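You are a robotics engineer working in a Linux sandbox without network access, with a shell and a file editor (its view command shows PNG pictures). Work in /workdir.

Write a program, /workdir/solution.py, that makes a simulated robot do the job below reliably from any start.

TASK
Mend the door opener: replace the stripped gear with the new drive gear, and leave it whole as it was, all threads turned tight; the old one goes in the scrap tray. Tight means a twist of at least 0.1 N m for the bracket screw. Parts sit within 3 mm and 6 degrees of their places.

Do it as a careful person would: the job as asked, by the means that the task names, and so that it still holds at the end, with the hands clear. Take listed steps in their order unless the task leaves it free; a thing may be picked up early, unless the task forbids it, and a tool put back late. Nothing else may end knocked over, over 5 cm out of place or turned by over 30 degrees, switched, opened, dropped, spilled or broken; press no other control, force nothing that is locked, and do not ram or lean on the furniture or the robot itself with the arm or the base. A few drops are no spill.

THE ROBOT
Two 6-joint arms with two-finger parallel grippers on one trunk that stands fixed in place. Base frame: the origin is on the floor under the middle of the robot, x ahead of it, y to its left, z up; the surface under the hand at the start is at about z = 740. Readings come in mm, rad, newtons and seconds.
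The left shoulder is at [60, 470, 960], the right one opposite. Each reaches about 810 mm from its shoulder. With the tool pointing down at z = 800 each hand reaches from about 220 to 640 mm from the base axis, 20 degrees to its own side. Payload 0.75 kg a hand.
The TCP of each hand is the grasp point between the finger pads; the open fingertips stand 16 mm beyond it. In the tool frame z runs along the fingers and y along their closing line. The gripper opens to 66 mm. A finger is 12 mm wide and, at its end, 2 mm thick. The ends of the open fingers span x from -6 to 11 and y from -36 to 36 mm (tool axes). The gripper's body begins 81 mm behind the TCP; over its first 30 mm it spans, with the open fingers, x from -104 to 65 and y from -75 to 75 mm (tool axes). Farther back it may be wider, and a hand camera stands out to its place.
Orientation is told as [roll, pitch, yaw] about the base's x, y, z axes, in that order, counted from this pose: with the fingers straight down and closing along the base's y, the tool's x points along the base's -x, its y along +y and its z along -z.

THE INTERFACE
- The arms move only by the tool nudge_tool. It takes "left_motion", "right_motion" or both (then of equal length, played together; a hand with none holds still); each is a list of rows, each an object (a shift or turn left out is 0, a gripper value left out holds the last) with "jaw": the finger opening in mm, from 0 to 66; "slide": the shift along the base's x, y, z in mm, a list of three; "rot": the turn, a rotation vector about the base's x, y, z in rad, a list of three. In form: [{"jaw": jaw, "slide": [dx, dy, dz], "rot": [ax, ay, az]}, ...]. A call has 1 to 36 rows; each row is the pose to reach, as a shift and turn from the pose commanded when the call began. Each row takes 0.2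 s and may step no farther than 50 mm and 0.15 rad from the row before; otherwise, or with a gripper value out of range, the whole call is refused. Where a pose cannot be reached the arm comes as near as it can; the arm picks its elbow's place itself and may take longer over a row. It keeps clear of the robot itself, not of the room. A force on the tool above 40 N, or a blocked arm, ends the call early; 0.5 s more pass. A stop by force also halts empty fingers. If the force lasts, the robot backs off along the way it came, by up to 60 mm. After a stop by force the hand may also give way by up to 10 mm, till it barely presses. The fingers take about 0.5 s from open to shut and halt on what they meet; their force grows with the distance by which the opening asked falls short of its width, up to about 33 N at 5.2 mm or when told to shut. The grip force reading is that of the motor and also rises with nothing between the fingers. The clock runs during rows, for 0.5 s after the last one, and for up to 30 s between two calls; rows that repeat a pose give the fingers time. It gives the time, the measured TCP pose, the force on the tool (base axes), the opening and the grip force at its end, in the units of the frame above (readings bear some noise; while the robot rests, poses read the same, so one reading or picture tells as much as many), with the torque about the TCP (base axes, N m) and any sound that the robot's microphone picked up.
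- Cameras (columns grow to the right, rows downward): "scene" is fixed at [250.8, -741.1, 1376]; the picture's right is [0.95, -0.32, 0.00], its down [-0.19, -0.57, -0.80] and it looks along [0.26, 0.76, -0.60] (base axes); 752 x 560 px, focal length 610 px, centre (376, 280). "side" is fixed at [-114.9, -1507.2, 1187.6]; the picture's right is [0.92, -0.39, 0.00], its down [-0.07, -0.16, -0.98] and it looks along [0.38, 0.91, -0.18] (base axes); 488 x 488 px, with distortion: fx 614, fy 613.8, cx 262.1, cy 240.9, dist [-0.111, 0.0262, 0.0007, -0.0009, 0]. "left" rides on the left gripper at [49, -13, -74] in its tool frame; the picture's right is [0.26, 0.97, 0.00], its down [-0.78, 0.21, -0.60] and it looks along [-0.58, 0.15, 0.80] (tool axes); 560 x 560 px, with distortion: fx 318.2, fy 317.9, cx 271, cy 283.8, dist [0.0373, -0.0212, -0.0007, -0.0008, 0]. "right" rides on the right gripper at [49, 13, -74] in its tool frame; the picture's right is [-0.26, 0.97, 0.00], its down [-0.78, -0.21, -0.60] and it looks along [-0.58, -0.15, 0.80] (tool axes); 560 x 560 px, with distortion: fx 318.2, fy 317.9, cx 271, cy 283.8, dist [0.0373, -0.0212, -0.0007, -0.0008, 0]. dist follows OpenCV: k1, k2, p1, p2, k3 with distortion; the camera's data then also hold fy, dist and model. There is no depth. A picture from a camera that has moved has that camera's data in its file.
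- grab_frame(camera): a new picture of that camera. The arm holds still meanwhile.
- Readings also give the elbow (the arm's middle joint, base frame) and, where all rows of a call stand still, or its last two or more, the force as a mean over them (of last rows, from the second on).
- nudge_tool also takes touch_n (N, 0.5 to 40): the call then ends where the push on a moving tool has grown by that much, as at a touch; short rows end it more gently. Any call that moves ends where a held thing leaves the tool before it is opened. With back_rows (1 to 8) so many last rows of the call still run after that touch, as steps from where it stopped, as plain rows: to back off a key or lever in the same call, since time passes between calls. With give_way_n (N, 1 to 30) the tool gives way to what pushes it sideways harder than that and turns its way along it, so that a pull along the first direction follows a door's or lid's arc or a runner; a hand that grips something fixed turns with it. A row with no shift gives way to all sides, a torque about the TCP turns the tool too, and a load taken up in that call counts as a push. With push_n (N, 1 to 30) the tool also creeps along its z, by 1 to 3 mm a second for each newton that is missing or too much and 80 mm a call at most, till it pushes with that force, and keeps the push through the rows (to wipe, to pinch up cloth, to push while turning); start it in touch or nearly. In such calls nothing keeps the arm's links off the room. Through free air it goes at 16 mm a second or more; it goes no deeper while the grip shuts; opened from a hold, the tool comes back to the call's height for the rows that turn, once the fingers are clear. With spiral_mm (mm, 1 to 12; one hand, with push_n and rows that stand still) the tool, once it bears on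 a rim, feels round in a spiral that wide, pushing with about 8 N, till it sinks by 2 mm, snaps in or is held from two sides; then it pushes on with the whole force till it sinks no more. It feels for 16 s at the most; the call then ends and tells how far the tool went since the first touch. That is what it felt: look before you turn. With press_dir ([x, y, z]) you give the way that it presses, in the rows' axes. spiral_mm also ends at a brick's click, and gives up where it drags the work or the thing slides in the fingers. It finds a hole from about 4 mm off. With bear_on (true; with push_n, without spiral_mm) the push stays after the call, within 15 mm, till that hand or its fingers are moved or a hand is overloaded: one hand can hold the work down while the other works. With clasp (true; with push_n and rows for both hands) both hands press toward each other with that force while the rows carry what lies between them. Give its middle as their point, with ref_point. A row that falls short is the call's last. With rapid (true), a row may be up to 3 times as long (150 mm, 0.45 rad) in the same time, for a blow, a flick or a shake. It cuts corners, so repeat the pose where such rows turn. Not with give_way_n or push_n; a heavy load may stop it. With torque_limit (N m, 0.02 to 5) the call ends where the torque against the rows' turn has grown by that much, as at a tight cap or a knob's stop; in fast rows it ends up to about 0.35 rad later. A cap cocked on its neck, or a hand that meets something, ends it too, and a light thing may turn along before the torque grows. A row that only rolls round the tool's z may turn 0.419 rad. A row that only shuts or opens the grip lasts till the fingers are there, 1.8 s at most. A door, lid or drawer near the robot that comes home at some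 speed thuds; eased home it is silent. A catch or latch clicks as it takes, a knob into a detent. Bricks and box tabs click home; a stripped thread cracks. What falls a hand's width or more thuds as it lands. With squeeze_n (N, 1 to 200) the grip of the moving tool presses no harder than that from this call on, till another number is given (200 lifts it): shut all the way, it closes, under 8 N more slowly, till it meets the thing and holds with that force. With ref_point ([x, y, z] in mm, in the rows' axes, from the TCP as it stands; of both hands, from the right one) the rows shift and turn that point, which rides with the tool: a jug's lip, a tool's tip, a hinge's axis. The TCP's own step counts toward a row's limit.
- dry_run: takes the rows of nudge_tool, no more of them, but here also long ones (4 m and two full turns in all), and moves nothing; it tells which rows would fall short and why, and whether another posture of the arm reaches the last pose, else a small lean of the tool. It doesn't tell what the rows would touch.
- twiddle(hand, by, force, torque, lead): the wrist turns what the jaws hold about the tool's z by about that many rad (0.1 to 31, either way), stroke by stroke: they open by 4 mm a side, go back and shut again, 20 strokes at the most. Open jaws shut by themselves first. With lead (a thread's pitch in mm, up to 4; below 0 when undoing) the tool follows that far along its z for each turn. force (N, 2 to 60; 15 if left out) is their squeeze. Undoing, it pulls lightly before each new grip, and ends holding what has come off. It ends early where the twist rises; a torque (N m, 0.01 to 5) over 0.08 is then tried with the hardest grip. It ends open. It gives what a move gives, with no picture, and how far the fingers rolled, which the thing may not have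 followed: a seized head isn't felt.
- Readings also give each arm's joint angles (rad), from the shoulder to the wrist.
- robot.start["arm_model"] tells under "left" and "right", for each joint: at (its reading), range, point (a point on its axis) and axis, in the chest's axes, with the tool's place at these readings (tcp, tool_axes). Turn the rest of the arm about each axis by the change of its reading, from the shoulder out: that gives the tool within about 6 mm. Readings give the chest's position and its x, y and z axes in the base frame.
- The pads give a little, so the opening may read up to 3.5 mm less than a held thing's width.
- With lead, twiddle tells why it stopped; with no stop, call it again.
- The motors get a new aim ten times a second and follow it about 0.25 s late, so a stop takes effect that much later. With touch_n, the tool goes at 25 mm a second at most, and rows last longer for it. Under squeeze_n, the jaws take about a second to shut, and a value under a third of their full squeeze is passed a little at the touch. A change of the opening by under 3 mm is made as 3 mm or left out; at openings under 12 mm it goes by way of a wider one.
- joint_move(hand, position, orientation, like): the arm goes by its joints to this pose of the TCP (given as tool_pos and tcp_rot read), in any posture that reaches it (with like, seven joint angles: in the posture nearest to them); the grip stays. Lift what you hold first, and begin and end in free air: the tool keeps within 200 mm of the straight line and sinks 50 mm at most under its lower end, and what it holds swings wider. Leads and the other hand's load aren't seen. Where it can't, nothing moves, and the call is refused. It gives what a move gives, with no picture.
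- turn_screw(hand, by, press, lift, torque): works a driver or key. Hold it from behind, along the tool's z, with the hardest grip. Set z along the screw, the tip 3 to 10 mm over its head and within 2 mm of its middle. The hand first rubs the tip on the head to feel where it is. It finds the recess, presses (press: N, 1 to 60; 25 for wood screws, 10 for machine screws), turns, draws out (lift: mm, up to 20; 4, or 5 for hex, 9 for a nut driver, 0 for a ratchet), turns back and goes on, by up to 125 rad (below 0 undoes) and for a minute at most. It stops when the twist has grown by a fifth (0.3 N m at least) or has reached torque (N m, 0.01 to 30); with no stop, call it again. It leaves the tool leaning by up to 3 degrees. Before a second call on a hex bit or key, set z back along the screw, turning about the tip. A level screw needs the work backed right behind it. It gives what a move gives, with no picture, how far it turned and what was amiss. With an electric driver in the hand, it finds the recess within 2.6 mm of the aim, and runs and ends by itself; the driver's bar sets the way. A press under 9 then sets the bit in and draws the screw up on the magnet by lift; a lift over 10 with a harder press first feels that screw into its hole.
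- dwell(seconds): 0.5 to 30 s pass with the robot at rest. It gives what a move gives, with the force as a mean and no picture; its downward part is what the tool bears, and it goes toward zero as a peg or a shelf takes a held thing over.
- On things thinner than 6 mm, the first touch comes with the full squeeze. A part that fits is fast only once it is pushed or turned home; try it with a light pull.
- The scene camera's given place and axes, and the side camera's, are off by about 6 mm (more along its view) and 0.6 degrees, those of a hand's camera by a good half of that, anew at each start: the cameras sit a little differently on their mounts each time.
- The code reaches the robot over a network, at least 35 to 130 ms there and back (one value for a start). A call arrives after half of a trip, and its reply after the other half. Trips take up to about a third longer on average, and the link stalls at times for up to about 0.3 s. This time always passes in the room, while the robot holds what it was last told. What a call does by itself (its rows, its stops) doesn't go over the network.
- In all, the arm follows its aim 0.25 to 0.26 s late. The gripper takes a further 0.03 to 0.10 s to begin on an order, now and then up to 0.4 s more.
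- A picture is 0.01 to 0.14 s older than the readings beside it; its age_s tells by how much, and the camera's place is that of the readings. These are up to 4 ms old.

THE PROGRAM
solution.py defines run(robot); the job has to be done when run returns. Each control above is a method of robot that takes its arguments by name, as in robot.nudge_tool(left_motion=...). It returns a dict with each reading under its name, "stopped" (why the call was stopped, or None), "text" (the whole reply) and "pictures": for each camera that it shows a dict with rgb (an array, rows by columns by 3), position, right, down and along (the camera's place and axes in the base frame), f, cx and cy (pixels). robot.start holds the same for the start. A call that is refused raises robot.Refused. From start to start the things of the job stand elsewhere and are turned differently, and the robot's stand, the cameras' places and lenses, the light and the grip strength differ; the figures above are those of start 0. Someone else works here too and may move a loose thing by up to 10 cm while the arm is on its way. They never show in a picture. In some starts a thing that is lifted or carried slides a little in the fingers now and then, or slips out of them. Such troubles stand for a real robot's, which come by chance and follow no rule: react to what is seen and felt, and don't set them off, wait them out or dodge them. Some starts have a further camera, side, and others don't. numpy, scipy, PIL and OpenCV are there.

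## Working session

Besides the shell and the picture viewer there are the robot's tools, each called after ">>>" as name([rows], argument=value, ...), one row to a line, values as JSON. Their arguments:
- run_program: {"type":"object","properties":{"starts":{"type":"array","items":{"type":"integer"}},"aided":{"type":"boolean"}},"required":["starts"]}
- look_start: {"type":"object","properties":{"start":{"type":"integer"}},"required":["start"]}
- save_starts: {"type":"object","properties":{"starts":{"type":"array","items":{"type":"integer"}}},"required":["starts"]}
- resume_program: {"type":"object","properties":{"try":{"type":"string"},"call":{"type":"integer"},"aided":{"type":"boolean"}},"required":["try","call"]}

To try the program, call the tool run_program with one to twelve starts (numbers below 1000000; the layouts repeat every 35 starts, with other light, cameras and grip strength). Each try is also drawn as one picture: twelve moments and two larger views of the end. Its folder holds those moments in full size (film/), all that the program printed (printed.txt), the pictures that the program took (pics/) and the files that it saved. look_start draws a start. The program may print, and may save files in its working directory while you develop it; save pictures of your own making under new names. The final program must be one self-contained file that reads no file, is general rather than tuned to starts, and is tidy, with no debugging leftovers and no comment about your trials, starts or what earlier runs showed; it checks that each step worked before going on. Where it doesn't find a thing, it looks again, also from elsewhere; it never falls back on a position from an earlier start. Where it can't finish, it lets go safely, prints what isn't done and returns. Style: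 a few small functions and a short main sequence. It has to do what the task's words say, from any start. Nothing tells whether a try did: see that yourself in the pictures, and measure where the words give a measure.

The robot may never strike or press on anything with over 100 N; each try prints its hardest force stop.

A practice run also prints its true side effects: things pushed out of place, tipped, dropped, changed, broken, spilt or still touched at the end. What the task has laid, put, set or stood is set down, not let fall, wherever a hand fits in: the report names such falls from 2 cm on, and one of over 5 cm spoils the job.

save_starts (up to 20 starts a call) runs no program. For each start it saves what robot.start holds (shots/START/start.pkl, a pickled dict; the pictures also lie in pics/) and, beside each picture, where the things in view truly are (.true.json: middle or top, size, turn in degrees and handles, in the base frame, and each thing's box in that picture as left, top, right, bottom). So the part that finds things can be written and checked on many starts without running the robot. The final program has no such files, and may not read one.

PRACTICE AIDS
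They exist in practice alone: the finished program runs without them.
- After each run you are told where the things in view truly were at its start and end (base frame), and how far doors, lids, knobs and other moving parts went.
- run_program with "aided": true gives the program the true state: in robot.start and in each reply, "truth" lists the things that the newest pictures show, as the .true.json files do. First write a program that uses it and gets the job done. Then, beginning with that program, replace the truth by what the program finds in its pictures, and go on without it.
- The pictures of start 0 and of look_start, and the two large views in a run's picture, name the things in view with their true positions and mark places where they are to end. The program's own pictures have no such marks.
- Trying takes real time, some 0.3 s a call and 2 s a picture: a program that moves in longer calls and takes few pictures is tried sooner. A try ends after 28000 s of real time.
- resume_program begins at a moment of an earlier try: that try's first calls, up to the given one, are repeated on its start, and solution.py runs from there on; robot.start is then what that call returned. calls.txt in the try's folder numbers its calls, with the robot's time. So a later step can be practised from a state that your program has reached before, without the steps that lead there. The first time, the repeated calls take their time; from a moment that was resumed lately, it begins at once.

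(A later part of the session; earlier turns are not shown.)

```bash
cd /workdir; cat $(ls -d runs/* | tail -1)/printed.txt
```

```text
calibrate right [-3.11  2.21  7.25 -0.   -0.    0.  ] 0.9776110576987961
  locate right d [ 4.19 -7.68  0.17] [-1.87  2.13 -1.81] good 0.90 sd [0.56 0.54 0.33]
  locate right d [-0.    0.46 -0.01] [ 0.14 -0.06 -0.  ] good 0.85 sd [0.23 0.23 0.16]
    settle 0 [2.86 0.95 1.68] [0.38 0.07 0.19] [-1. -1.  1. -1. -1.  1.]
    settle 1 [ 0.01  1.72 12.83] [ 0.74 -0.7  -0.25] [-1.  1. -1.  1.  1. -1.]
    settle 2 [ 1.22 -1.04  3.03] [ 0.62 -0.12  0.03] [ 1. -1. -1. -1.  1.  1.]
    settle 3 [-1.22  0.03 -0.25] [ 0.25 -0.33  0.01] [-1.   -0.85 -1.    1.    1.   -1.  ]
    settle 4 [ 1.22 -0.5  -1.5 ] [ 0.4  -0.48  0.02] [ 1.   -0.6   0.94 -1.    1.    0.51]
    settle 5 [ 0.25 -1.07 -0.65] [ 0.05 -0.21  0.01] [-1.   -0.52  1.   -1.   -1.   -1.  ]
  locate right d [ 0.11 -0.04 -0.13] [-0.01 -0.05  0.02] good 0.86 sd [0.18 0.19 0.16]
 t 14.7 true [406.51 -59.07 890.45] tilt [-0.2  -0.16] F [ 7.9  9.5 -1.1] M [-0.11  0.16 -0.03] gap 66.0 0.1 stop None
  down [-0.73  1.67  0.22] [0.06 0.07 0.01]
  down [-1.46 -0.19 -6.67] [-0.58  0.54 -0.  ]
  locate right d [-1.38 -0.12 -0.19] [-0.05  0.18  0.01] good 0.83 sd [0.24 0.22 0.19]
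    settle 0 [ 1.45 -0.82  3.74] [-0.   -1.66  0.17] [ 1.  1. -1.  1.  1. -1.]
    settle 1 [-0.99 -0.66  5.67] [ 0.73 -0.15 -0.16] [ 1.   -1.    1.   -1.   -1.   -0.34]
    settle 2 [-0.19  0.19 -0.93] [-0.08  0.08  0.12] [-0.87 -1.    1.    1.   -1.    0.42]
    settle 3 [-0.55  0.49 -0.94] [-0.25 -0.18  0.11] [ 0.14 -1.    1.    1.   -1.   -0.73]
    settle 4 [-0.65  0.7   0.69] [-0.29  0.11  0.13] [ 1.   -1.    1.   -1.   -1.    0.95]
    settle 5 [-0.57  0.67 -0.9 ] [-0.22  0.35  0.02] [ 1.   -0.79 -1.   -1.    1.    1.  ]
  locate right d [-0.06  0.18  0.03] [ 0.01  0.01 -0.01] good 0.82 sd [0.21 0.18 0.18]
 t 27.8 true [411.18  -7.   911.97] tilt [0.46 0.5 ] F [ 1.7  1.1 -0.8] M [ 0.13 -0.03 -0.02] gap 66.0 0.2 stop None
  down [ 0.17 -0.56  0.35] [ 0.03  0.11 -0.07]
  down [-0.57 -0.12 -3.45] [-0.01 -0.02 -0.  ]
  locate right d [ 0.38 -0.68 -0.08] [-0.06 -0.06 -0.07] good 0.86 sd [0.23 0.19 0.25]
    settle 0 [-0.19 -1.48  0.55] [ 1.36  0.93 -0.06] [ 1. -1. -1. -1.  1.  1.]
    settle 1 [0.03 2.04 6.73] [ 0.58 -0.54  0.11] [-1. -1.  1.  1. -1. -1.]
    settle 2 [ 1.52 -2.03 -2.79] [-0.09  0.2   0.02] [ 1.   -1.   -1.    0.92  1.    1.  ]
    settle 3 [-2.92  0.55 -1.67] [-0.13  0.31  0.08] [-1. -1.  1.  1. -1. -1.]
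    settle 4 [ 2.19 -0.42  4.02] [ 0.21 -0.19 -0.01] [ 1.   -0.95  1.    0.54 -1.    1.  ]
    settle 5 [ -1.62   0.52 -10.85] [-0.38  0.27  0.18] [-1.   -0.76 -1.    0.48  1.   -1.  ]
  locate right d [ 0.02  0.2  -0.01] [ 0.04 -0.06  0.01] good 0.90 sd [0.2  0.17 0.24]
 t 40.9 true [401.76  -6.35 906.36] tilt [-0.28 -0.23] F [-2.7 -3.9 -0.5] M [ 0.02 -0.09 -0.02] gap 66.0 0.1 stop None
  down [-0.54 -0.44  0.78] [-0.15 -0.18 -0.18]
  down [ 2.35 -0.46  0.08] [-0.3  -0.07 -0.16]
  locate right d [ 0.34  0.43 -0.38] [-0.05 -0.07  0.05] good 0.86 sd [0.25 0.27 0.21]
    settle 0 [-2.28 -0.61 -3.15] [-0.04 -0.26  0.24] [-1. -1.  1. -1. -1. -1.]
    settle 1 [ 0.28 -1.1   0.52] [ 0.19 -0.27 -0.15] [ 1.   -0.96  1.   -1.   -1.   -0.47]
    settle 2 [0.38 0.36 0.16] [ 0.48 -0.38  0.03] [-1.   -0.88 -1.   -0.42  1.    0.72]
    settle 3 [-0.09  0.59 -0.43] [ 0.48 -0.38  0.03] [-0.77 -0.91 -0.46  0.08 -1.   -0.95]
    settle 4 [-0.94 -0.53 -0.76] [ 0.19 -0.04 -0.15] [ 1.   -0.83  1.    1.   -1.   -0.16]
    settle 5 [ 0.88  0.29 -0.32] [ 0.47 -0.38 -0.14] [ 0.64 -0.77  0.99  1.    1.    1.  ]
  locate right d [ 0.05  0.04 -0.05] [-0.06  0.03 -0.01] good 0.86 sd [0.21 0.24 0.18]
 t 52.0 true [414.09 -76.64 912.01] tilt [-0.06 -0.14] F [ 8.  10.1 -0.5] M [-0.16  0.2  -0.02] gap 66.0 0.0 stop None
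  down [-0.67  1.45  1.34] [-0.03  0.11  0.04]
  down [ 0.71 -0.75 -6.31] [-0.42  0.23  0.03]
  locate right d [-0.09  0.5   0.65] [ 0.06 -0.03  0.04] good 0.83 sd [0.19 0.19 0.2 ]
    settle 0 [-0.35 -0.56  1.2 ] [-0.4  -0.46 -0.03] [ 1.  1. -1.  1.  1. -1.]
    settle 1 [-0.69 -0.45  0.6 ] [ 0.05 -0.16 -0.06] [ 1.    0.73 -1.   -1.    1.    1.  ]
    settle 2 [-0.58 -0.65  0.61] [ 0.1  -0.15 -0.01] [ 1.    0.64 -1.   -1.    1.    1.  ]
    settle 3 [ 0.35  0.77 -1.7 ] [ 0.71 -0.47 -0.06] [ 0.96  0.42 -1.    0.41  1.    1.  ]
    settle 4 [-0.08  0.16  5.75] [ 0.52 -0.23  0.35] [ 0.75 -1.    1.    1.   -1.    1.  ]
    settle 5 [0.02 0.35 0.13] [ 0.51 -0.24 -0.06] [-1. -1. -1.  1.  1. -1.]
  locate right d [-0.11  0.   -0.24] [-0.03  0.02  0.  ] good 0.83 sd [0.19 0.18 0.18]
 t 62.8 true [414.4  -37.03 898.62] tilt [-0.26 -0.54] F [-0.6 -0.4 -3.7] M [ 0.13 -0.16  0.01] gap 66.0 0.0 stop None
  down [-0.58 -1.25 -0.81] [-0.15 -0.09 -0.18]
  down [0.7  1.29 1.45] [-0.   -0.16 -0.15]
  locate right d [-0.38 -0.19 -0.02] [-0.05  0.1   0.04] good 0.93 sd [0.24 0.24 0.26]
    settle 0 [-2.13 -0.3  -5.38] [-0.74 -0.19  0.04] [ 1. -1.  1.  1. -1. -1.]
    settle 1 [ 0.75  0.65 -1.04] [-0.09 -0.02  0.13] [ 1.  1.  1. -1. -1.  1.]
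    settle 2 [ 0.61 -0.42  0.02] [-0.27  0.2   0.08] [ 0.52  0.94  1.   -1.   -1.   -1.  ]
    settle 3 [-0.08  0.27  0.52] [-0.29  0.19 -0.32] [-0.78  0.95  0.49 -1.   -0.21 -1.  ]
  locate right d [ 0.22 -0.01  0.28] [ 0.02 -0.01 -0.04] good 0.90 sd [0.22 0.21 0.22]
 t 71.6 true [381.43 -70.33 909.87] tilt [0.2  0.32] F [-0.1 -0.7  1.1] M [ 0.01  0.06 -0.03] gap 66.0 0.0 stop None
  down [-0.39  1.5   0.99] [0.26 0.01 0.26]
  down [ 0.35 -0.78 -1.34] [ 0.03  0.26 -0.24]
  locate right d [0.03 0.26 0.21] [ 0.08 -0.01 -0.01] good 0.87 sd [0.2  0.18 0.22]
    settle 0 [ 0.28 -0.71  0.39] [-0.23 -0.9  -0.11] [-1.  1. -1.  1.  1. -1.]
    settle 1 [ 0.28 -0.89  3.25] [ 0.07 -0.14 -0.18] [ 1. -1.  1. -1. -1.  1.]
    settle 2 [-1.53  0.43 -0.75] [ 0.07 -0.14  0.1 ] [-1.   -0.91 -1.   -1.    1.    1.  ]
    settle 3 [-0.07 -0.46 -0.76] [ 0.19 -0.04  0.33] [ 1.   -0.85  1.    0.52  0.95  1.  ]
    settle 4 [-0.49  0.03 -0.55] [ 0.3  -0.04 -0.06] [-1.   -0.92  1.    1.   -1.   -1.  ]
    settle 5 [ 0.05 -0.27 -0.66] [ 0.17 -0.19 -0.19] [-1.   -0.88  1.    0.5  -1.    0.03]
  locate right d [-0.13 -0.21 -0.15] [-0.04  0.02 -0.04] good 0.87 sd [0.19 0.17 0.2 ]
 t 83.5 true [404.34 -49.34 920.53] tilt [-0.21 -0.21] F [ 6.2  7.9 -0.1] M [-0.07 -0.02  0.  ] gap 66.0 0.0 stop None
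  down [-0.14  1.3   0.42] [ 0.03 -0.06  0.16]
  down [ 0.45 -0.49 -3.  ] [-0.14  0.27  0.13]
  locate right d [ 0.42  0.04 -0.2 ] [ 0.05 -0.07  0.04] good 0.87 sd [0.21 0.18 0.21]
    settle 0 [-0.13 -0.83  1.77] [1.4  0.79 0.04] [ 1.  1. -1. -1.  1.  1.]
    settle 1 [-1.74  1.63  3.55] [ 0.02 -0.26  0.15] [-1. -1.  1.  1. -1. -1.]
    settle 2 [ 1.82 -0.93 -0.76] [ 0.13 -0.23 -0.04] [ 1.   -0.95 -1.   -1.    1.    1.  ]
    settle 3 [-0.47  0.29  1.51] [-0.07  0.01 -0.03] [-1.   -0.71  1.   -1.   -1.   -1.  ]
    settle 4 [ 1.11 -0.84 -2.61] [-0.06  0.01 -0.03] [ 0.23 -0.58 -1.   -1.    1.    0.42]
    settle 5 [-0.5  -1.23 -0.74] [-0.39  0.27 -0.04] [-1.   -0.54  1.   -1.   -1.   -0.95]
  locate right d [ 0.12 -0.2   0.18] [-0.01 -0.   -0.01] good 0.87 sd [0.2  0.18 0.18]
 t 96.4 true [406.81 -29.03 914.79] tilt [-0.09 -0.16] F [1.  1.3 0.6] M [ 0.08 -0.01 -0.01] gap 66.0 0.1 stop None
  down [0.1  1.27 2.92] [0.11 0.07 0.01]
  down [ 0.29  1.46 -1.71] [ 0.24  0.05 -0.1 ]
  locate right d [-0.32  0.02  0.13] [ 0.03  0.04 -0.03] good 0.80 sd [0.21 0.21 0.2 ]
    settle 0 [1.29 0.02 4.54] [ 0.54 -0.29 -0.13] [ 1. -1.  1.  1.  1.  1.]
    settle 1 [-0.23 -2.17 -0.95] [0.02 0.02 0.08] [-1.  -1.  -1.   1.   1.  -0.2]
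    settle 2 [0.27 0.89 0.53] [ 0.56 -0.27  0.39] [-1.   -0.77  1.    1.    1.   -1.  ]
    settle 3 [-0.61  0.42 -0.01] [ 0.32 -0.1  -0.19] [-0.78 -1.    1.    1.   -1.   -1.  ]
    settle 4 [-0.06 -1.72 -2.05] [-0.22  0.1   0.36] [ 0.51 -0.68  0.96  0.35 -1.    1.  ]
    settle 5 [-0.82  0.37  0.53] [-0.11 -0.01 -0.2 ] [-0.31 -0.5   1.   -1.   -1.   -1.  ]
  locate right d [-0.19  0.1  -0.24] [0.02 0.03 0.03] good 0.82 sd [0.2  0.2  0.19]
 t 108.0 true [384.91 -22.98 906.42] tilt [-0.15 -0.15] F [ 0.6  1.6 -3.3] M [ 0.21 -0.06 -0.02] gap 66.0 0.0 stop None
  down [-0.53 -1.19 -5.14] [-0.48  0.3  -0.23]
  down [ 0.45  0.29 -2.45] [-0.46  0.19 -0.2 ]
  locate right d [ 0.36 -0.14  0.32] [ 0.05 -0.06 -0.02] good 0.84 sd [0.22 0.2  0.19]
    settle 0 [-3.16  0.68  1.26] [ 0.07 -0.02  0.57] [-1.  1. -1. -1.  1. -1.]
    settle 1 [-0.51 -0.42  4.5 ] [ 0.25 -0.33 -0.28] [ 1. -1.  1. -1. -1. -1.]
    settle 2 [ 0.89 -1.1  -5.86] [-0.03 -0.17 -0.24] [ 0.51 -1.   -1.   -1.    1.    1.  ]
    settle 3 [-0.02 -0.02  2.31] [ 0.48 -0.03  0.08] [-1. -1.  1. -1. -1.  1.]
    settle 4 [ 0.67 -0.52 -1.59] [ 0.15 -0.11  0.05] [-1. -1. -1.  1.  1. -1.]
    settle 5 [ 0.74 -0.54  2.09] [ 0.31 -0.25  0.07] [-1.   -1.    1.    0.59 -1.   -1.  ]
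  locate right d [-0.06 -0.04 -0.07] [ 0.02  0.05 -0.03] good 0.85 sd [0.22 0.19 0.17]
 t 120.1 true [400.26  -9.09 922.2 ] tilt [-0.07 -0.05] F [-1.1 -2.8 -3.1] M [ 0.17 -0.09 -0.01] gap 66.0 0.0 stop None
  down [0.05 1.1  2.55] [ 0.4  -0.27  0.12]
  down [-0.51  0.45  1.93] [ 0.    0.03 -0.25]
```

```bash
cd /workdir; ls dev runs; wc -l dev/core.py; cat dev/core.py
```

```text
dev:
a.png
b.png
ba0.py
ba1.py
core.py
e1.py
e2.py
e3.py
e4.py
f0.py
f1.py
f2.py
fits.pkl
k1.py
kin.py
s1.png
s2.png
s3.png
util.py
vis.py
xlib.py

runs:
003_start5
004_start5
005_start13
005_start24
006_start5
387 dev/core.py
import pickle
import cv2
import numpy as np
from numpy.linalg import inv, norm
from scipy.spatial.transform import Rotation
np.set_printoptions(precision=2, suppress=True, linewidth=200)

DOWN = np.diag([-1., 1., -1.])
BLUE, RED, WOOD = np.array([-1., 0, 1]), np.array([1., -1, 0]), np.array([.8, .4, -.7])
LIGHT = np.ones(3) / 3
UP = np.array([0., 0, 1])


def turn(v):
    return Rotation.from_rotvec(v).as_matrix()


def turn_of(R):
    return Rotation.from_matrix(R).as_rotvec()


def pose(p=(0, 0, 0), R=np.eye(3)):
    T = np.eye(4)
    T[:3, :3], T[:3, 3] = R, p
    return T


def apply(T, P):
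    return np.asarray(P, float) @ T[:3, :3].T + T[:3, 3]


def gap_to(A, B):
    """Shift and turn that take pose A to pose B."""
    return np.r_[B[:3, 3] - A[:3, 3], turn_of(B[:3, :3] @ A[:3, :3].T)]


def moved(T, d):
    return pose(T[:3, 3] + d[:3], turn(d[3:]) @ T[:3, :3])


def raised(T, dz):
    return pose(UP * dz) @ T


class View:
    def __init__(self, pic, T=None):
        self.rgb = np.asarray(pic['rgb'], np.float32)
        self.img = cv2.GaussianBlur(self.rgb, (0, 0), 0.8)
        self.f = np.array([pic['f'], pic.get('fy', pic['f'])])
        self.c = np.array([pic['cx'], pic['cy']]) - 0.5
        self.dist = np.array(pic.get('dist', np.zeros(5)), float)
        axes = turn(turn_of(np.array([pic['right'], pic['down'], pic['along']]).T))
        self.T = pose(pic['position'], axes) if T is None else T
        self.hidden = np.zeros(self.rgb.shape[:2], np.uint8)

    def project(self, P):
        q = (P - self.T[:3, 3]) @ self.T[:3, :3]
        x, y = np.moveaxis(q[..., :2] / np.maximum(q[..., 2:], 1.), -1, 0)
        k1, k2, p1, p2, _ = self.dist
        r = np.minimum(x * x + y * y, 2.)
        g = 1 + k1 * r + k2 * r * r
        return self.c + self.f * np.stack([x * g + 2 * p1 * x * y + p2 * (r + 2 * x * x),
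                                           y * g + 2 * p2 * x * y + p1 * (r + 2 * y * y)], -1)

    def ray(self, u):
        K = np.array([[self.f[0], 0, self.c[0]], [0, self.f[1], self.c[1]], [0, 0, 1]])
        x = cv2.undistortPoints(np.array(u, float).reshape(-1, 1, 2), K, self.dist).reshape(np.shape(u))
        return np.concatenate([x, np.ones_like(x[..., :1])], -1) @ self.T[:3, :3].T

    def on_plane(self, u, z):
        d = self.ray(u)
        return self.T[:3, 3] + d * (z - self.T[2, 3]) / d[..., 2:]

    def colour(self, u):
        m = np.asarray(u, np.float32).reshape(-1, u.shape[-2], 2)
        return cv2.remap(self.img, m[..., 0], m[..., 1], cv2.INTER_LINEAR,
                         borderMode=cv2.BORDER_REPLICATE).reshape(*u.shape[:-1], 3)

    def shows(self, u):
        h, w = self.hidden.shape
        x, y = np.clip(u[..., 0], 0, w - 1).astype(int), np.clip(u[..., 1], 0, h - 1).astype(int)
        return (x > 3) & (x < w - 4) & (y > 3) & (y < h - 4) & (self.hidden[y, x] == 0)

    def hide(self, P, margin=4):
        hull = cv2.convexHull(np.clip(self.project(P), -3000, 3000).astype(np.int32))
        cv2.fillConvexPoly(self.hidden, hull, 1)
        cv2.polylines(self.hidden, [hull], True, 1, 2 * margin + 1)


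def line(a, b, out, cue, drop=0., step=5.):
    a, b = np.array(a, float), np.array(b, float)
    n = max(2, int(norm(b - a) / step))
    return np.hstack([a + np.outer((np.arange(n) + .5) / n, b - a),
                      np.tile(np.r_[(b - a) / norm(b - a), out, cue, drop], (n, 1))])


def ring(r, z, cue, drop=0., n=24, at=(0, 0)):
    a = np.arange(n) * 2 * np.pi / n
    out = np.stack([np.cos(a), np.sin(a), 0 * a], 1)
    return np.hstack([out * r + [*at, z], np.cross(UP, out), out, np.tile(np.r_[cue, drop], (n, 1))])


def box(x0, x1, y0, y1, z, cue, drop=0., step=5.):
    return np.vstack([line((x, y0, z), (x, y1, z), (s, 0, 0), cue, drop, step) for x, s in ((x0, -1), (x1, 1))]
                     + [line((x0, y, z), (x1, y, z), (0, s, 0), cue, drop, step) for y, s in ((y0, -1), (y1, 1))])


def placed(E, T):
    return np.hstack([apply(T, E[:, :3]), E[:, 3:6] @ T[:3, :3].T, E[:, 6:9] @ T[:3, :3].T, E[:, 9:]])


def lay(view, E, T):
    P = E[:, :3].copy()
    P[:, 2] -= E[:, 12] * (np.sum((apply(inv(T), view.T[:3, 3]) - P) * E[:, 6:9], 1) > 0)
    u, along, out = (view.project(apply(T, P + d)) for d in (0, E[:, 3:6] * .1, E[:, 6:9] * .1))
    n = (along - u)[:, ::-1] * [1, -1]
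    n *= (np.sign(np.sum(n * (out - u), 1)) / (norm(n, axis=1) + 1e-9))[:, None]
    return P, u, n


def match(view, E, u, n, reach, least):
    d = np.arange(-reach - 2, reach + 2.01, .5)
    probe = u[:, None] + d[:, None] * n[:, None]
    side = (n[:, ::-1] * [1, -1])[:, None]
    c = sum(np.einsum('ndk,nk->nd', view.colour(probe + k * side), E[:, 9:12]) for k in (-1.5, 0, 1.5)) / 3
    s, d = (c[:, :-6] - c[:, 6:]) * view.shows(probe[:, 3:-3]), d[3:-3]
    a, b, c, d = s[:, :-2], s[:, 1:-1], s[:, 2:], d[1:-1]
    peak = (b >= a) & (b >= c) & (a > 0) & (c > 0) & (b > least)
    best = np.arange(len(s)), np.argmax(peak * b * np.exp(-.35 * (d / reach) ** 2), 1)
    a, b, c = a[best], b[best], c[best]
    return d[best[1]] + .25 * (a - c) / np.minimum(a - 2 * b + c, -1e-6), peak[best] * np.minimum(b / (3 * least), 1)


def fit(view, E, T0, pivot, cov, first=None, reaches=(10, 7, 5, 3, 2, 2), least=7):
    T = T0 if first is None else first
    local, prior = apply(inv(T0), pivot), inv(cov)
    for reach in reaches:
        P, u, n = lay(view, E, T)
        seen = view.shows(u)
        if seen.sum() < 6:
            return T0, 0., cov
        P, u, n = P[seen], u[seen], n[seen]
        off, w = match(view, E[seen], u, n, reach, least)
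        goal = u + off[:, None] * n
        for scale in (reach / 2, reach / 3, reach / 4):
            X, c = apply(T, P), apply(T, local)
            u = view.project(X)
            r = np.sum((goal - u) * n, 1)
            g = np.stack([np.sum((view.project(X + e * .1) - u) * n, 1) * 10 for e in np.eye(3)], 1)
            J, W = np.hstack([g, np.cross(X - c, g)]), .5 * w / (1 + (r / max(scale, .6)) ** 2) ** 2
            H = J.T @ (J * W[:, None]) + prior
            d = np.linalg.solve(H, J.T @ (W * r) - prior @ np.r_[c - pivot, gap_to(T0, T)[3:]])
            T = pose(c + d[:3], turn(d[3:])) @ pose(-c) @ T
    crowd = ((n @ n.T) ** 8).sum(1) + 10
    return T, np.average((w > 0) & (abs(r) < 1.2), weights=1 / crowd), inv(H)


def sweep(view, E, T, span, step=3, count=3):
    """The likeliest poses among those that T gives when it is swung about the camera."""
    _, u, n = lay(view, E, T)
    seen = view.shows(u)
    if seen.sum() < 6:
        return [T]
    g = np.arange(-span, span + 1, step)
    shifts = np.stack(np.meshgrid(g, g), -1).reshape(-1, 1, 2)
    at = u + shifts
    s = np.einsum('snk,nk->sn', view.colour(at - 4 * n) - view.colour(at + 4 * n), E[:, 9:12])
    score = (np.clip(s, -15, 40) * view.shows(at) / (((n @ n.T) ** 8 * seen).sum(1) + 10)).sum(1)
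    mid, eye, poses = u[seen].mean(0), view.T[:3, 3], []
    for _ in range(count):
        best = shifts[np.argmax(score), 0]
        score[norm(shifts[:, 0] - best, axis=1) < 9] = -np.inf
        a, b = view.ray(mid), view.ray(mid + best)
        poses.append(pose(eye, turn(np.cross(a, b) / norm(a) / norm(b))) @ pose(-eye) @ T)
    return poses


def spread(*sigma):
    return np.diag(np.square(np.array(sigma, float)))


PLATE = np.vstack([
    line((-60.3, -90, 758), (-60.3, 200, 758), (-1, 0, 0), BLUE, 2),
    line((-60, -90.1, 758), (105, -90.1, 758), (0, -1, 0), BLUE, 2, 4),
    line((-60, 200.9, 758), (105, 200.9, 758), (0, 1, 0), BLUE, 2, 4),
    line((105.1, -90, 788.7), (105.1, 120, 788.7), (1, 0, 0), BLUE),
    line((-75.5, -105, 753), (-75.5, 216, 753), (-1, 0, 0), WOOD, 0, 6),
    line((-75, -105.4, 753), (119, -105.4, 753), (0, -1, 0), WOOD, 0, 6),
    line((-75, 216.3, 753), (119, 216.3, 753), (0, 1, 0), WOOD, 0, 6)])
BRACKET = np.vstack([line((-20, s * 72, 815.5), (20, s * 72, 815.5), (0, s, 0), BLUE, 3.5, 2) for s in (-1, 1)]
                    + [line((t * 20, s * 44, 815.5), (t * 20, s * 70, 815.5), (t, 0, 0), BLUE, 3.5, 2)
                       for s in (-1, 1) for t in (-1, 1)])
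HEADS = np.vstack([ring(5.4, 818.3, -BLUE, 0, 12, (0, s * 58)) for s in (-1, 1)])
CAP = ring(11.45, 859, RED, 17)


def finger_outline(gap):
    E = []
    for s in (-1, 1):
        near, far = np.array([8.9, s * (gap / 2 + 1.3), 16]), np.array([-1.2, s * gap / 2, 16])
        back, flank = np.array([-14.7, s * 4.1, -40]), np.array([4., s * 9.05, -20])
        E += [line(far + [1, 0, 0], far + [9, 0, 0], (0, -s, 0), -LIGHT, 0, .5),
              line(far + .05 * back, far + .9 * back, (0, -s, 0), -LIGHT, 0, 2.5),
              line(near + .1 * flank, near + .8 * flank, (1, 0, .5), -LIGHT, 0, 1.6)]
    return np.vstack(E)


def finger_bulk(gap, s):
    return np.array([(x, s * (gap / 2 + y), z) for x, y, z in
                     ((-1.2, 0, 16), (8.9, 0, 16), (8.9, 1.5, 16), (-27, 7, -55), (17, 7, -55), (18, 24, -30), (-20, 40, -45))])


class Robot:
    """Keeps the newest readings."""
    def __init__(self, robot):
        self.robot, self.now, self.log, self.notes = robot, robot.start, [('start', {}, robot.start)], []

    def call(self, name, **kw):
        reply = getattr(self.robot, name)(**kw)
        if 'left_tool_pos' in reply:
            self.now = reply
        self.log.append((name, kw, reply))
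        return reply

    def picture(self, camera):
        return self.call('grab_frame', camera=camera)['pictures'][camera]


class Arm:
    JOINTS = [0, 1, 3, 4, 5, 6]
    PLAY = np.array([.003, .012, .004, .001, .003, .003])

    def __init__(self, bot, name, start):
        self.bot, self.name = bot, name
        model, chest = start['arm_model'][name], np.array(start['chest position'])
        self.q0, self.limits = np.array(model['at'])[self.JOINTS], np.array(model['range'])[self.JOINTS]
        self.points, axes = np.array(model['point'])[self.JOINTS] + chest, np.array(model['axis'])[self.JOINTS]
        self.axes = axes / norm(axes, axis=1)[:, None]
        self.T0 = pose(model['tcp'] + chest, turn(turn_of(np.array(model['tool_axes']).T)))
        self.shoulder = self.points[1]
        self.mount = inv(self.reading(start)) @ View(start['pictures'][name]).T
        self.bias, self.doubt = np.zeros(9), spread(.02, .04, .04, .06, .05, .02, 10, 10, 4)
        self.lag, self.seen_at = np.zeros(6), self.joints()

    def get(self, key):
        return np.array(self.bot.now[f'{self.name}_{key}'])

    def joints(self):
        return self.get('joint angles')[self.JOINTS]

    def reading(self, reply=None):
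        reply = reply or self.bot.now
        return pose(reply[self.name + '_tool_pos'],
                    Rotation.from_euler('xyz', reply[self.name + '_tcp_rot']).as_matrix() @ DOWN)

    def forward(self, q):
        T, axes, points = np.eye(4), [], []
        for a, p, E in zip(self.axes, self.points, turn(self.axes * (q - self.q0)[:, None])):
            axes.append(T[:3, :3] @ a)
            points.append(apply(T, p))
            T = T @ pose(p - E @ p, E)
        T = T @ self.T0
        return T, np.vstack([np.cross(axes, T[:3, 3] - points).T, np.transpose(axes)])

    def inverse(self, T, q):
        for _ in range(60):
            now, J = self.forward(q)
            d = np.linalg.solve(J, gap_to(now, T))
            q = q + d / max(1., abs(d).max() / .3)
            q[2] = max(q[2], .05)
            if abs(d).max() < 1e-5:
                return q
        return None

    def true(self):
        q = self.joints()
        return pose(self.bias[6:]) @ self.forward(q + self.bias[:6])[0] @ inv(self.forward(q)[0]) @ self.reading()

    def joints_for(self, T, guess=None):
        q = self.joints()
        rest = inv(self.forward(q)[0]) @ self.reading()
        out = self.inverse(pose(-self.bias[6:]) @ T @ inv(rest), (q if guess is None else guess) + self.bias[:6])
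        return None if out is None else out - self.bias[:6]

    def view(self):
        view = View(self.bot.picture(self.name), self.true() @ self.mount)
        for s in (-1, 1):
            view.hide(apply(self.true(), finger_bulk(self.get('finger_gap'), s)))
        return view

    def calibrate(self):
        view, E = View(self.bot.picture(self.name), self.mount), finger_outline(self.get('finger_gap'))
        tip = np.array([0, 0, 10.])
        T, good, _ = max((fit(view, E, np.eye(4), tip, spread(5, 5, 5, .005, .005, .005), pose(apply(T, tip) - tip), least=4)
                          for T in sweep(view, E, np.eye(4), 40, 2)), key=lambda f: f[1])
        print('calibrate', self.name, gap_to(np.eye(4), T), good)
        if good > .85:
            self.mount = inv(T) @ self.mount
        return good > .85

    def locate(self, E, where, view=None):
        """Correct the arm's bias from the outline E of a thing that is known to be at where."""
        view, q, tool = view or self.view(), self.joints(), self.true()
        drift = np.r_[np.full(6, .0005) + .012 * abs(q - self.seen_at)[[0, 1, 2, 2, 2, 5]] * [1, 1, 1, 1, 1, .2], .2, .2, .2]
        doubt = self.doubt + spread(*drift)
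        H = np.hstack([self.forward(q + self.bias[:6])[1], np.eye(6)[:, :3]])
        S = H @ doubt @ H.T + spread(.1, .1, .1, .001, .001, .001)
        wide = np.sqrt(np.trace(S[:3, :3])) > 4
        fits = [fit(view, E, where, tool[:3, 3], S, T) for T in (sweep(view, E, where, 60, 3, 4) if wide else []) + [where]]
        T, good, C = max(fits, key=lambda f: f[1])
        target = where @ inv(T) @ tool
        d = gap_to(tool, target)
        print('  locate', self.name, 'd', d[:3], np.degrees(d[3:]), 'good %.2f' % good, 'sd', np.sqrt(np.diag(C))[:3])
        if good < .45:
            return None
        K = doubt @ H.T @ inv(S)
        for _ in range(3):
            self.bias = self.bias + K @ gap_to(self.true(), target)
        self.doubt, self.seen_at = doubt - K @ (S - C) @ K.T, q
        view.T = self.true() @ self.mount
        self.bot.notes.append((len(self.bot.log) - 1, view.T, self.true()))
        return view

    def play(self, path, jaw=None, hold=1, **options):
        """Run the joint steps in path (rows, counted from the present command)."""
        q, before = self.joints(), self.reading()
        base = self.forward(q + self.lag)[0]
        rows = [gap_to(base, self.forward(q + self.lag + d)[0]) for d in path]
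        rows = [dict(slide=r[:3].tolist(), rot=r[3:].tolist()) for r in rows + rows[-1:] * hold]
        for r in rows if jaw is not None else ():
            r['jaw'] = jaw
        reply = self.bot.call('nudge_tool', **{self.name + '_motion': rows}, **options)
        went = self.joints() - q
        if abs(went).max() < .1:
            went = np.linalg.solve(self.forward(q + went / 2)[1], gap_to(before, self.reading()))
        lag = np.clip(self.lag + path[-1] - went, -self.PLAY, self.PLAY)
        self.lag = np.where(abs(went) > .004, np.sign(went) * self.PLAY, lag)
        return reply

    def go(self, T, speed=25., tilt_free=False, **options):
        q, now = self.joints(), self.true()
        d = gap_to(now, T)
        n = int(max(1, np.ceil(norm(d[:3]) / speed), np.ceil(norm(d[3:]) / .11)))
        share = np.arange(1, n + 1) / n
        if n > 1:
            share = np.r_[share[:-1], 1 - .3 / n, 1 - .08 / n, 1]
        path, guess, lag = [], q, self.lag
        for s in share:
            goal = self.joints_for(moved(now, d * s), guess)
            if goal is None:
                raise RuntimeError('out of reach')
            if tilt_free:
                J = self.forward(q + self.bias[:6])[1] * np.array([1, 1, 1, 60, 60, 60.])[:, None]
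                goal = q + np.linalg.solve(J.T @ J + spread(0, 1e3, 0, 0, 0, 0), J.T @ J @ (goal - q))
            lag = np.where(abs(goal - guess) > .0006, np.sign(goal - guess) * self.PLAY, lag)
            path.append(goal - q + lag - self.lag)
            guess = goal
        return self.play(path, **options)

    def settle(self, T, tolerance=.4, tries=6):
        for k in range(tries):
            d = gap_to(self.true(), T)
            print('    settle', k, d[:3], np.degrees(d[3:]), self.lag / self.PLAY)
            if norm(d[:3] * [1, 1, .5]) < tolerance and norm(d[3:]) < .015:
                break
            self.go(T, tilt_free=norm(d[:3] * [1, 1, .4]) < 3 and norm(d[3:]) < .012)

    def jaw(self, gap, rows=2, **options):
        return self.bot.call('nudge_tool', **{self.name + '_motion': [dict(jaw=gap)] * rows}, **options)

    def show(self, tag=''):
        T = self.true()
        print(tag, 't', self.bot.now['clock'], 'true', T[:3, 3], 'tilt', np.degrees(T[:2, 2]), 'F', self.get('ft_force'), 'M', self.get('moment'),
              'gap', self.get('finger_gap'), self.get('gripper_force'), 'stop', self.bot.now['stopped'])


def upright(p, yaw):
    return pose(p, turn(UP * yaw) @ DOWN)


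def run(robot):
    bot = Robot(robot)
    try:
        main(bot)
    finally:
        pickle.dump(bot.log, open('log.pkl', 'wb'))
        pickle.dump(bot.notes, open('notes.pkl', 'wb'))
```

```bash
cd /workdir; cat dev/e4.py; cat dev/util.py; cat shots/5/pics/000_scene.true.json | head -c 5000
```

```text
def main(bot):
    st = bot.robot.start
    L, R = Arm(bot, 'left', st), Arm(bot, 'right', st)
    c = np.array([400., -40, 0]); W = pose(c)
    E = np.vstack([PLATE, BRACKET, HEADS, CAP])
    L.go(upright([280, 330, 1030], 0))
    R.go(upright(c + [-20, 0, 980], 0))
    R.calibrate()
    R.locate(E, W)
    rng = np.random.default_rng(0)
    for k in range(10):
        T = upright(c + [0, 0, 905] + rng.uniform(-1, 1, 3) * [20, 40, 15], rng.uniform(-.3, 1.2))
        R.go(T); R.locate(E, W); R.settle(T); R.locate(E, W); R.show()
        for dz in (-10, -20):
            R.go(raised(T, dz), speed=5); d = gap_to(R.true(), raised(T, dz)); print('  down', d[:3], np.degrees(d[3:]))
import json,pickle,numpy as np,cv2
def truth(s):
    th={}
    for c in ['scene','right','left','side']:
        try:
            for t in json.load(open(f'/workdir/shots/{s}/pics/000_{c}.true.json'))['things']:
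                key=t['name']
                if key in th and th[key].get('centre')!=t.get('centre'): key=key+' b'
                th.setdefault(key,t)
        except FileNotFoundError: pass
    return th
def start(s): return pickle.load(open(f'/workdir/shots/{s}/start.pkl','rb'))
def sheet(ims,cols,path,size=None):
    if size: ims=[cv2.resize(i,size,interpolation=cv2.INTER_AREA) for i in ims]
    h=max(i.shape[0] for i in ims); w=max(i.shape[1] for i in ims)
    rows=(len(ims)+cols-1)//cols
    out=np.zeros((rows*h,cols*w,3),np.uint8)
    for k,i in enumerate(ims): out[k//cols*h:k//cols*h+i.shape[0],k%cols*w:k%cols*w+i.shape[1]]=i
    cv2.imwrite(path,out)
{"time_s": 0.0, "things": [{"name": "new drive gear", "centre": [399.0, 272.0, 755.0], "size": [71.0, 71.0, 30.0], "yaw": -113.0, "tilt": 0, "foot_top_z": [740.0, 770.0], "box": [400, 181, 435, 210]}, {"name": "bearing bracket", "centre": [400.0, -40.0, 818.0], "size": [144.0, 40.0, 13.0], "yaw": -90.0, "tilt": 0, "foot_top_z": [812.0, 825.0], "box": [348, 257, 397, 332]}, {"name": "chain sprocket", "centre": [400.0, -40.0, 833.0], "size": [50.0, 50.0, 17.0], "yaw": -90.0, "tilt": 0, "foot_top_z": [825.0, 842.0], "box": [357, 278, 389, 301]}, {"name": "bracket screw", "centre": [400.0, 18.0, 811.0], "size": [11.0, 11.0, 18.0], "yaw": -90.0, "tilt": 0, "foot_top_z": [802.0, 820.0], "box": [380, 262, 386, 268]}, {"name": "bracket screw", "centre": [400.0, -98.0, 811.0], "size": [11.0, 11.0, 18.0], "yaw": -90.0, "tilt": 0, "foot_top_z": [802.0, 820.0], "box": [359, 316, 366, 323]}, {"name": "shaft cap", "centre": [400.0, -40.0, 851.0], "size": [24.0, 23.0, 17.0], "yaw": -90.0, "tilt": 0, "foot_top_z": [842.0, 859.0], "box": [365, 270, 380, 288]}, {"name": "stripped gear", "centre": [400.0, -40.0, 789.0], "size": [71.0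, 71.0, 30.0], "yaw": -90.0, "tilt": 0, "foot_top_z": [774.0, 804.0], "box": [352, 292, 395, 324]}, {"name": "scrap tray inside", "top": [538.0, -281.0, 744.0], "size": [100.0, 120.0], "yaw": -7.0}, {"name": "cross screwdriver", "centre": [424.0, -335.0, 848.0], "size": [204.0, 34.0, 31.0], "yaw": -105.0, "tilt": 86, "foot_top_z": [745.0, 951.0], "handles": [[425.0, -331.0, 905.0]], "box": [306, 413, 335, 470]}, {"name": "screw block", "centre": [418.0, -272.0, 775.0], "size": [162.0, 70.0, 70.0], "yaw": -87.0, "tilt": 0, "foot_top_z": [740.0, 810.0], "box": [295, 370, 375, 504]}, {"name": "scrap tray", "centre": [538.0, -281.0, 754.0], "size": [130.0, 110.0, 28.0], "yaw": -97.0, "tilt": 0, "foot_top_z": [740.0, 768.0], "box": [365, 414, 467, 530]}]}
```

View /workdir/start0/pics/000_scene.png

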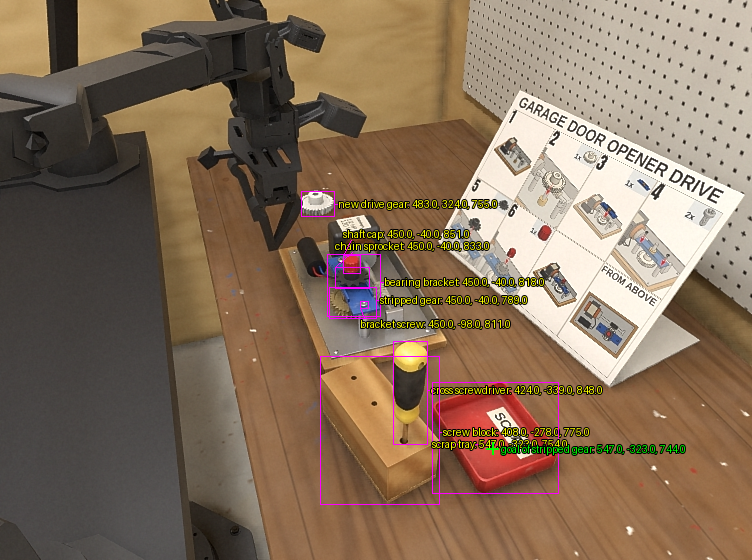

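```bash
cd /workdir; ls runs/006_start5/pics | head -30; cat runs/006_start5/printed.txt | head -60
```

```text
000_left.json
000_left.png
000_right.json
000_right.png
000_scene.json
000_scene.png
000_side.json
000_side.png
004_right.json
004_right.png
005_right.json
005_right.png
007_right.json
007_right.png
015_right.json
015_right.png
020_right.json
020_right.png
028_right.json
028_right.png
033_right.json
033_right.png
042_right.json
042_right.png
046_right.json
046_right.png
055_right.json
055_right.png
060_right.json
060_right.png
calibrate right [-3.11  2.21  7.25 -0.   -0.    0.  ] 0.9776110576987961
  locate right d [ 4.19 -7.68  0.17] [-1.87  2.13 -1.81] good 0.90 sd [0.56 0.54 0.33]
  locate right d [-0.    0.46 -0.01] [ 0.14 -0.06 -0.  ] good 0.85 sd [0.23 0.23 0.16]
    settle 0 [2.86 0.95 1.68] [0.38 0.07 0.19] [-1. -1.  1. -1. -1.  1.]
    settle 1 [ 0.01  1.72 12.83] [ 0.74 -0.7  -0.25] [-1.  1. -1.  1.  1. -1.]
    settle 2 [ 1.22 -1.04  3.03] [ 0.62 -0.12  0.03] [ 1. -1. -1. -1.  1.  1.]
    settle 3 [-1.22  0.03 -0.25] [ 0.25 -0.33  0.01] [-1.   -0.85 -1.    1.    1.   -1.  ]
    settle 4 [ 1.22 -0.5  -1.5 ] [ 0.4  -0.48  0.02] [ 1.   -0.6   0.94 -1.    1.    0.51]
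    settle 5 [ 0.25 -1.07 -0.65] [ 0.05 -0.21  0.01] [-1.   -0.52  1.   -1.   -1.   -1.  ]
  locate right d [ 0.11 -0.04 -0.13] [-0.01 -0.05  0.02] good 0.86 sd [0.18 0.19 0.16]
 t 14.7 true [406.51 -59.07 890.45] tilt [-0.2  -0.16] F [ 7.9  9.5 -1.1] M [-0.11  0.16 -0.03] gap 66.0 0.1 stop None
  down [-0.73  1.67  0.22] [0.06 0.07 0.01]
  down [-1.46 -0.19 -6.67] [-0.58  0.54 -0.  ]
  locate right d [-1.38 -0.12 -0.19] [-0.05  0.18  0.01] good 0.83 sd [0.24 0.22 0.19]
    settle 0 [ 1.45 -0.82  3.74] [-0.   -1.66  0.17] [ 1.  1. -1.  1.  1. -1.]
    settle 1 [-0.99 -0.66  5.67] [ 0.73 -0.15 -0.16] [ 1.   -1.    1.   -1.   -1.   -0.34]
    settle 2 [-0.19  0.19 -0.93] [-0.08  0.08  0.12] [-0.87 -1.    1.    1.   -1.    0.42]
    settle 3 [-0.55  0.49 -0.94] [-0.25 -0.18  0.11] [ 0.14 -1.    1.    1.   -1.   -0.73]
    settle 4 [-0.65  0.7   0.69] [-0.29  0.11  0.13] [ 1.   -1.    1.   -1.   -1.    0.95]
    settle 5 [-0.57  0.67 -0.9 ] [-0.22  0.35  0.02] [ 1.   -0.79 -1.   -1.    1.    1.  ]
  locate right d [-0.06  0.18  0.03] [ 0.01  0.01 -0.01] good 0.82 sd [0.21 0.18 0.18]
 t 27.8 true [411.18  -7.   911.97] tilt [0.46 0.5 ] F [ 1.7  1.1 -0.8] M [ 0.13 -0.03 -0.02] gap 66.0 0.2 stop None
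  down [ 0.17 -0.56  0.35] [ 0.03  0.11 -0.07]
  down [-0.57 -0.12 -3.45] [-0.01 -0.02 -0.  ]
  locate right d [ 0.38 -0.68 -0.08] [-0.06 -0.06 -0.07] good 0.86 sd [0.23 0.19 0.25]
    settle 0 [-0.19 -1.48  0.55] [ 1.36  0.93 -0.06] [ 1. -1. -1. -1.  1.  1.]
    settle 1 [0.03 2.04 6.73] [ 0.58 -0.54  0.11] [-1. -1.  1.  1. -1. -1.]
    settle 2 [ 1.52 -2.03 -2.79] [-0.09  0.2   0.02] [ 1.   -1.   -1.    0.92  1.    1.  ]
    settle 3 [-2.92  0.55 -1.67] [-0.13  0.31  0.08] [-1. -1.  1.  1. -1. -1.]
    settle 4 [ 2.19 -0.42  4.02] [ 0.21 -0.19 -0.01] [ 1.   -0.95  1.    0.54 -1.    1.  ]
    settle 5 [ -1.62   0.52 -10.85] [-0.38  0.27  0.18] [-1.   -0.76 -1.    0.48  1.   -1.  ]
  locate right d [ 0.02  0.2  -0.01] [ 0.04 -0.06  0.01] good 0.90 sd [0.2  0.17 0.24]
 t 40.9 true [401.76  -6.35 906.36] tilt [-0.28 -0.23] F [-2.7 -3.9 -0.5] M [ 0.02 -0.09 -0.02] gap 66.0 0.1 stop None
  down [-0.54 -0.44  0.78] [-0.15 -0.18 -0.18]
  down [ 2.35 -0.46  0.08] [-0.3  -0.07 -0.16]
  locate right d [ 0.34  0.43 -0.38] [-0.05 -0.07  0.05] good 0.86 sd [0.25 0.27 0.21]
    settle 0 [-2.28 -0.61 -3.15] [-0.04 -0.26  0.24] [-1. -1.  1. -1. -1. -1.]
    settle 1 [ 0.28 -1.1   0.52] [ 0.19 -0.27 -0.15] [ 1.   -0.96  1.   -1.   -1.   -0.47]
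    settle 2 [0.38 0.36 0.16] [ 0.48 -0.38  0.03] [-1.   -0.88 -1.   -0.42  1.    0.72]
    settle 3 [-0.09  0.59 -0.43] [ 0.48 -0.38  0.03] [-0.77 -0.91 -0.46  0.08 -1.   -0.95]
    settle 4 [-0.94 -0.53 -0.76] [ 0.19 -0.04 -0.15] [ 1.   -0.83  1.    1.   -1.   -0.16]
    settle 5 [ 0.88  0.29 -0.32] [ 0.47 -0.38 -0.14] [ 0.64 -0.77  0.99  1.    1.    1.  ]
  locate right d [ 0.05  0.04 -0.05] [-0.06  0.03 -0.01] good 0.86 sd [0.21 0.24 0.18]
 t 52.0 true [414.09 -76.64 912.01] tilt [-0.06 -0.14] F [ 8.  10.1 -0.5] M [-0.16  0.2  -0.02] gap 66.0 0.0 stop None
  down [-0.67  1.45  1.34] [-0.03  0.11  0.04]
  down [ 0.71 -0.75 -6.31] [-0.42  0.23  0.03]
  locate right d [-0.09  0.5   0.65] [ 0.06 -0.03  0.04] good 0.83 sd [0.19 0.19 0.2 ]
    settle 0 [-0.35 -0.56  1.2 ] [-0.4  -0.46 -0.03] [ 1.  1. -1.  1.  1. -1.]
    settle 1 [-0.69 -0.45  0.6 ] [ 0.05 -0.16 -0.06] [ 1.    0.73 -1.   -1.    1.    1.  ]
    settle 2 [-0.58 -0.65  0.61] [ 0.1  -0.15 -0.01] [ 1.    0.64 -1.   -1.    1.    1.  ]
    settle 3 [ 0.35  0.77 -1.7 ] [ 0.71 -0.47 -0.06] [ 0.96  0.42 -1.    0.41  1.    1.  ]
    settle 4 [-0.08  0.16  5.75] [ 0.52 -0.23  0.35] [ 0.75 -1.    1.    1.   -1.    1.  ]
    settle 5 [0.02 0.35 0.13] [ 0.51 -0.24 -0.06] [-1. -1. -1.  1.  1. -1.]
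  locate right d [-0.11  0.   -0.24] [-0.03  0.02  0.  ] good 0.83 sd [0.19 0.18 0.18]
 t 62.8 true [414.4  -37.03 898.62] tilt [-0.26 -0.54] F [-0.6 -0.4 -3.7] M [ 0.13 -0.16  0.01] gap 66.0 0.0 stop None
  down [-0.58 -1.25 -0.81] [-0.15 -0.09 -0.18]
  down [0.7  1.29 1.45] [-0.   -0.16 -0.15]
  locate right d [-0.38 -0.19 -0.02] [-0.05  0.1   0.04] good 0.93 sd [0.24 0.24 0.26]
    settle 0 [-2.13 -0.3  -5.38] [-0.74 -0.19  0.04] [ 1. -1.  1.  1. -1. -1.]
    settle 1 [ 0.75  0.65 -1.04] [-0.09 -0.02  0.13] [ 1.  1.  1. -1. -1.  1.]
```

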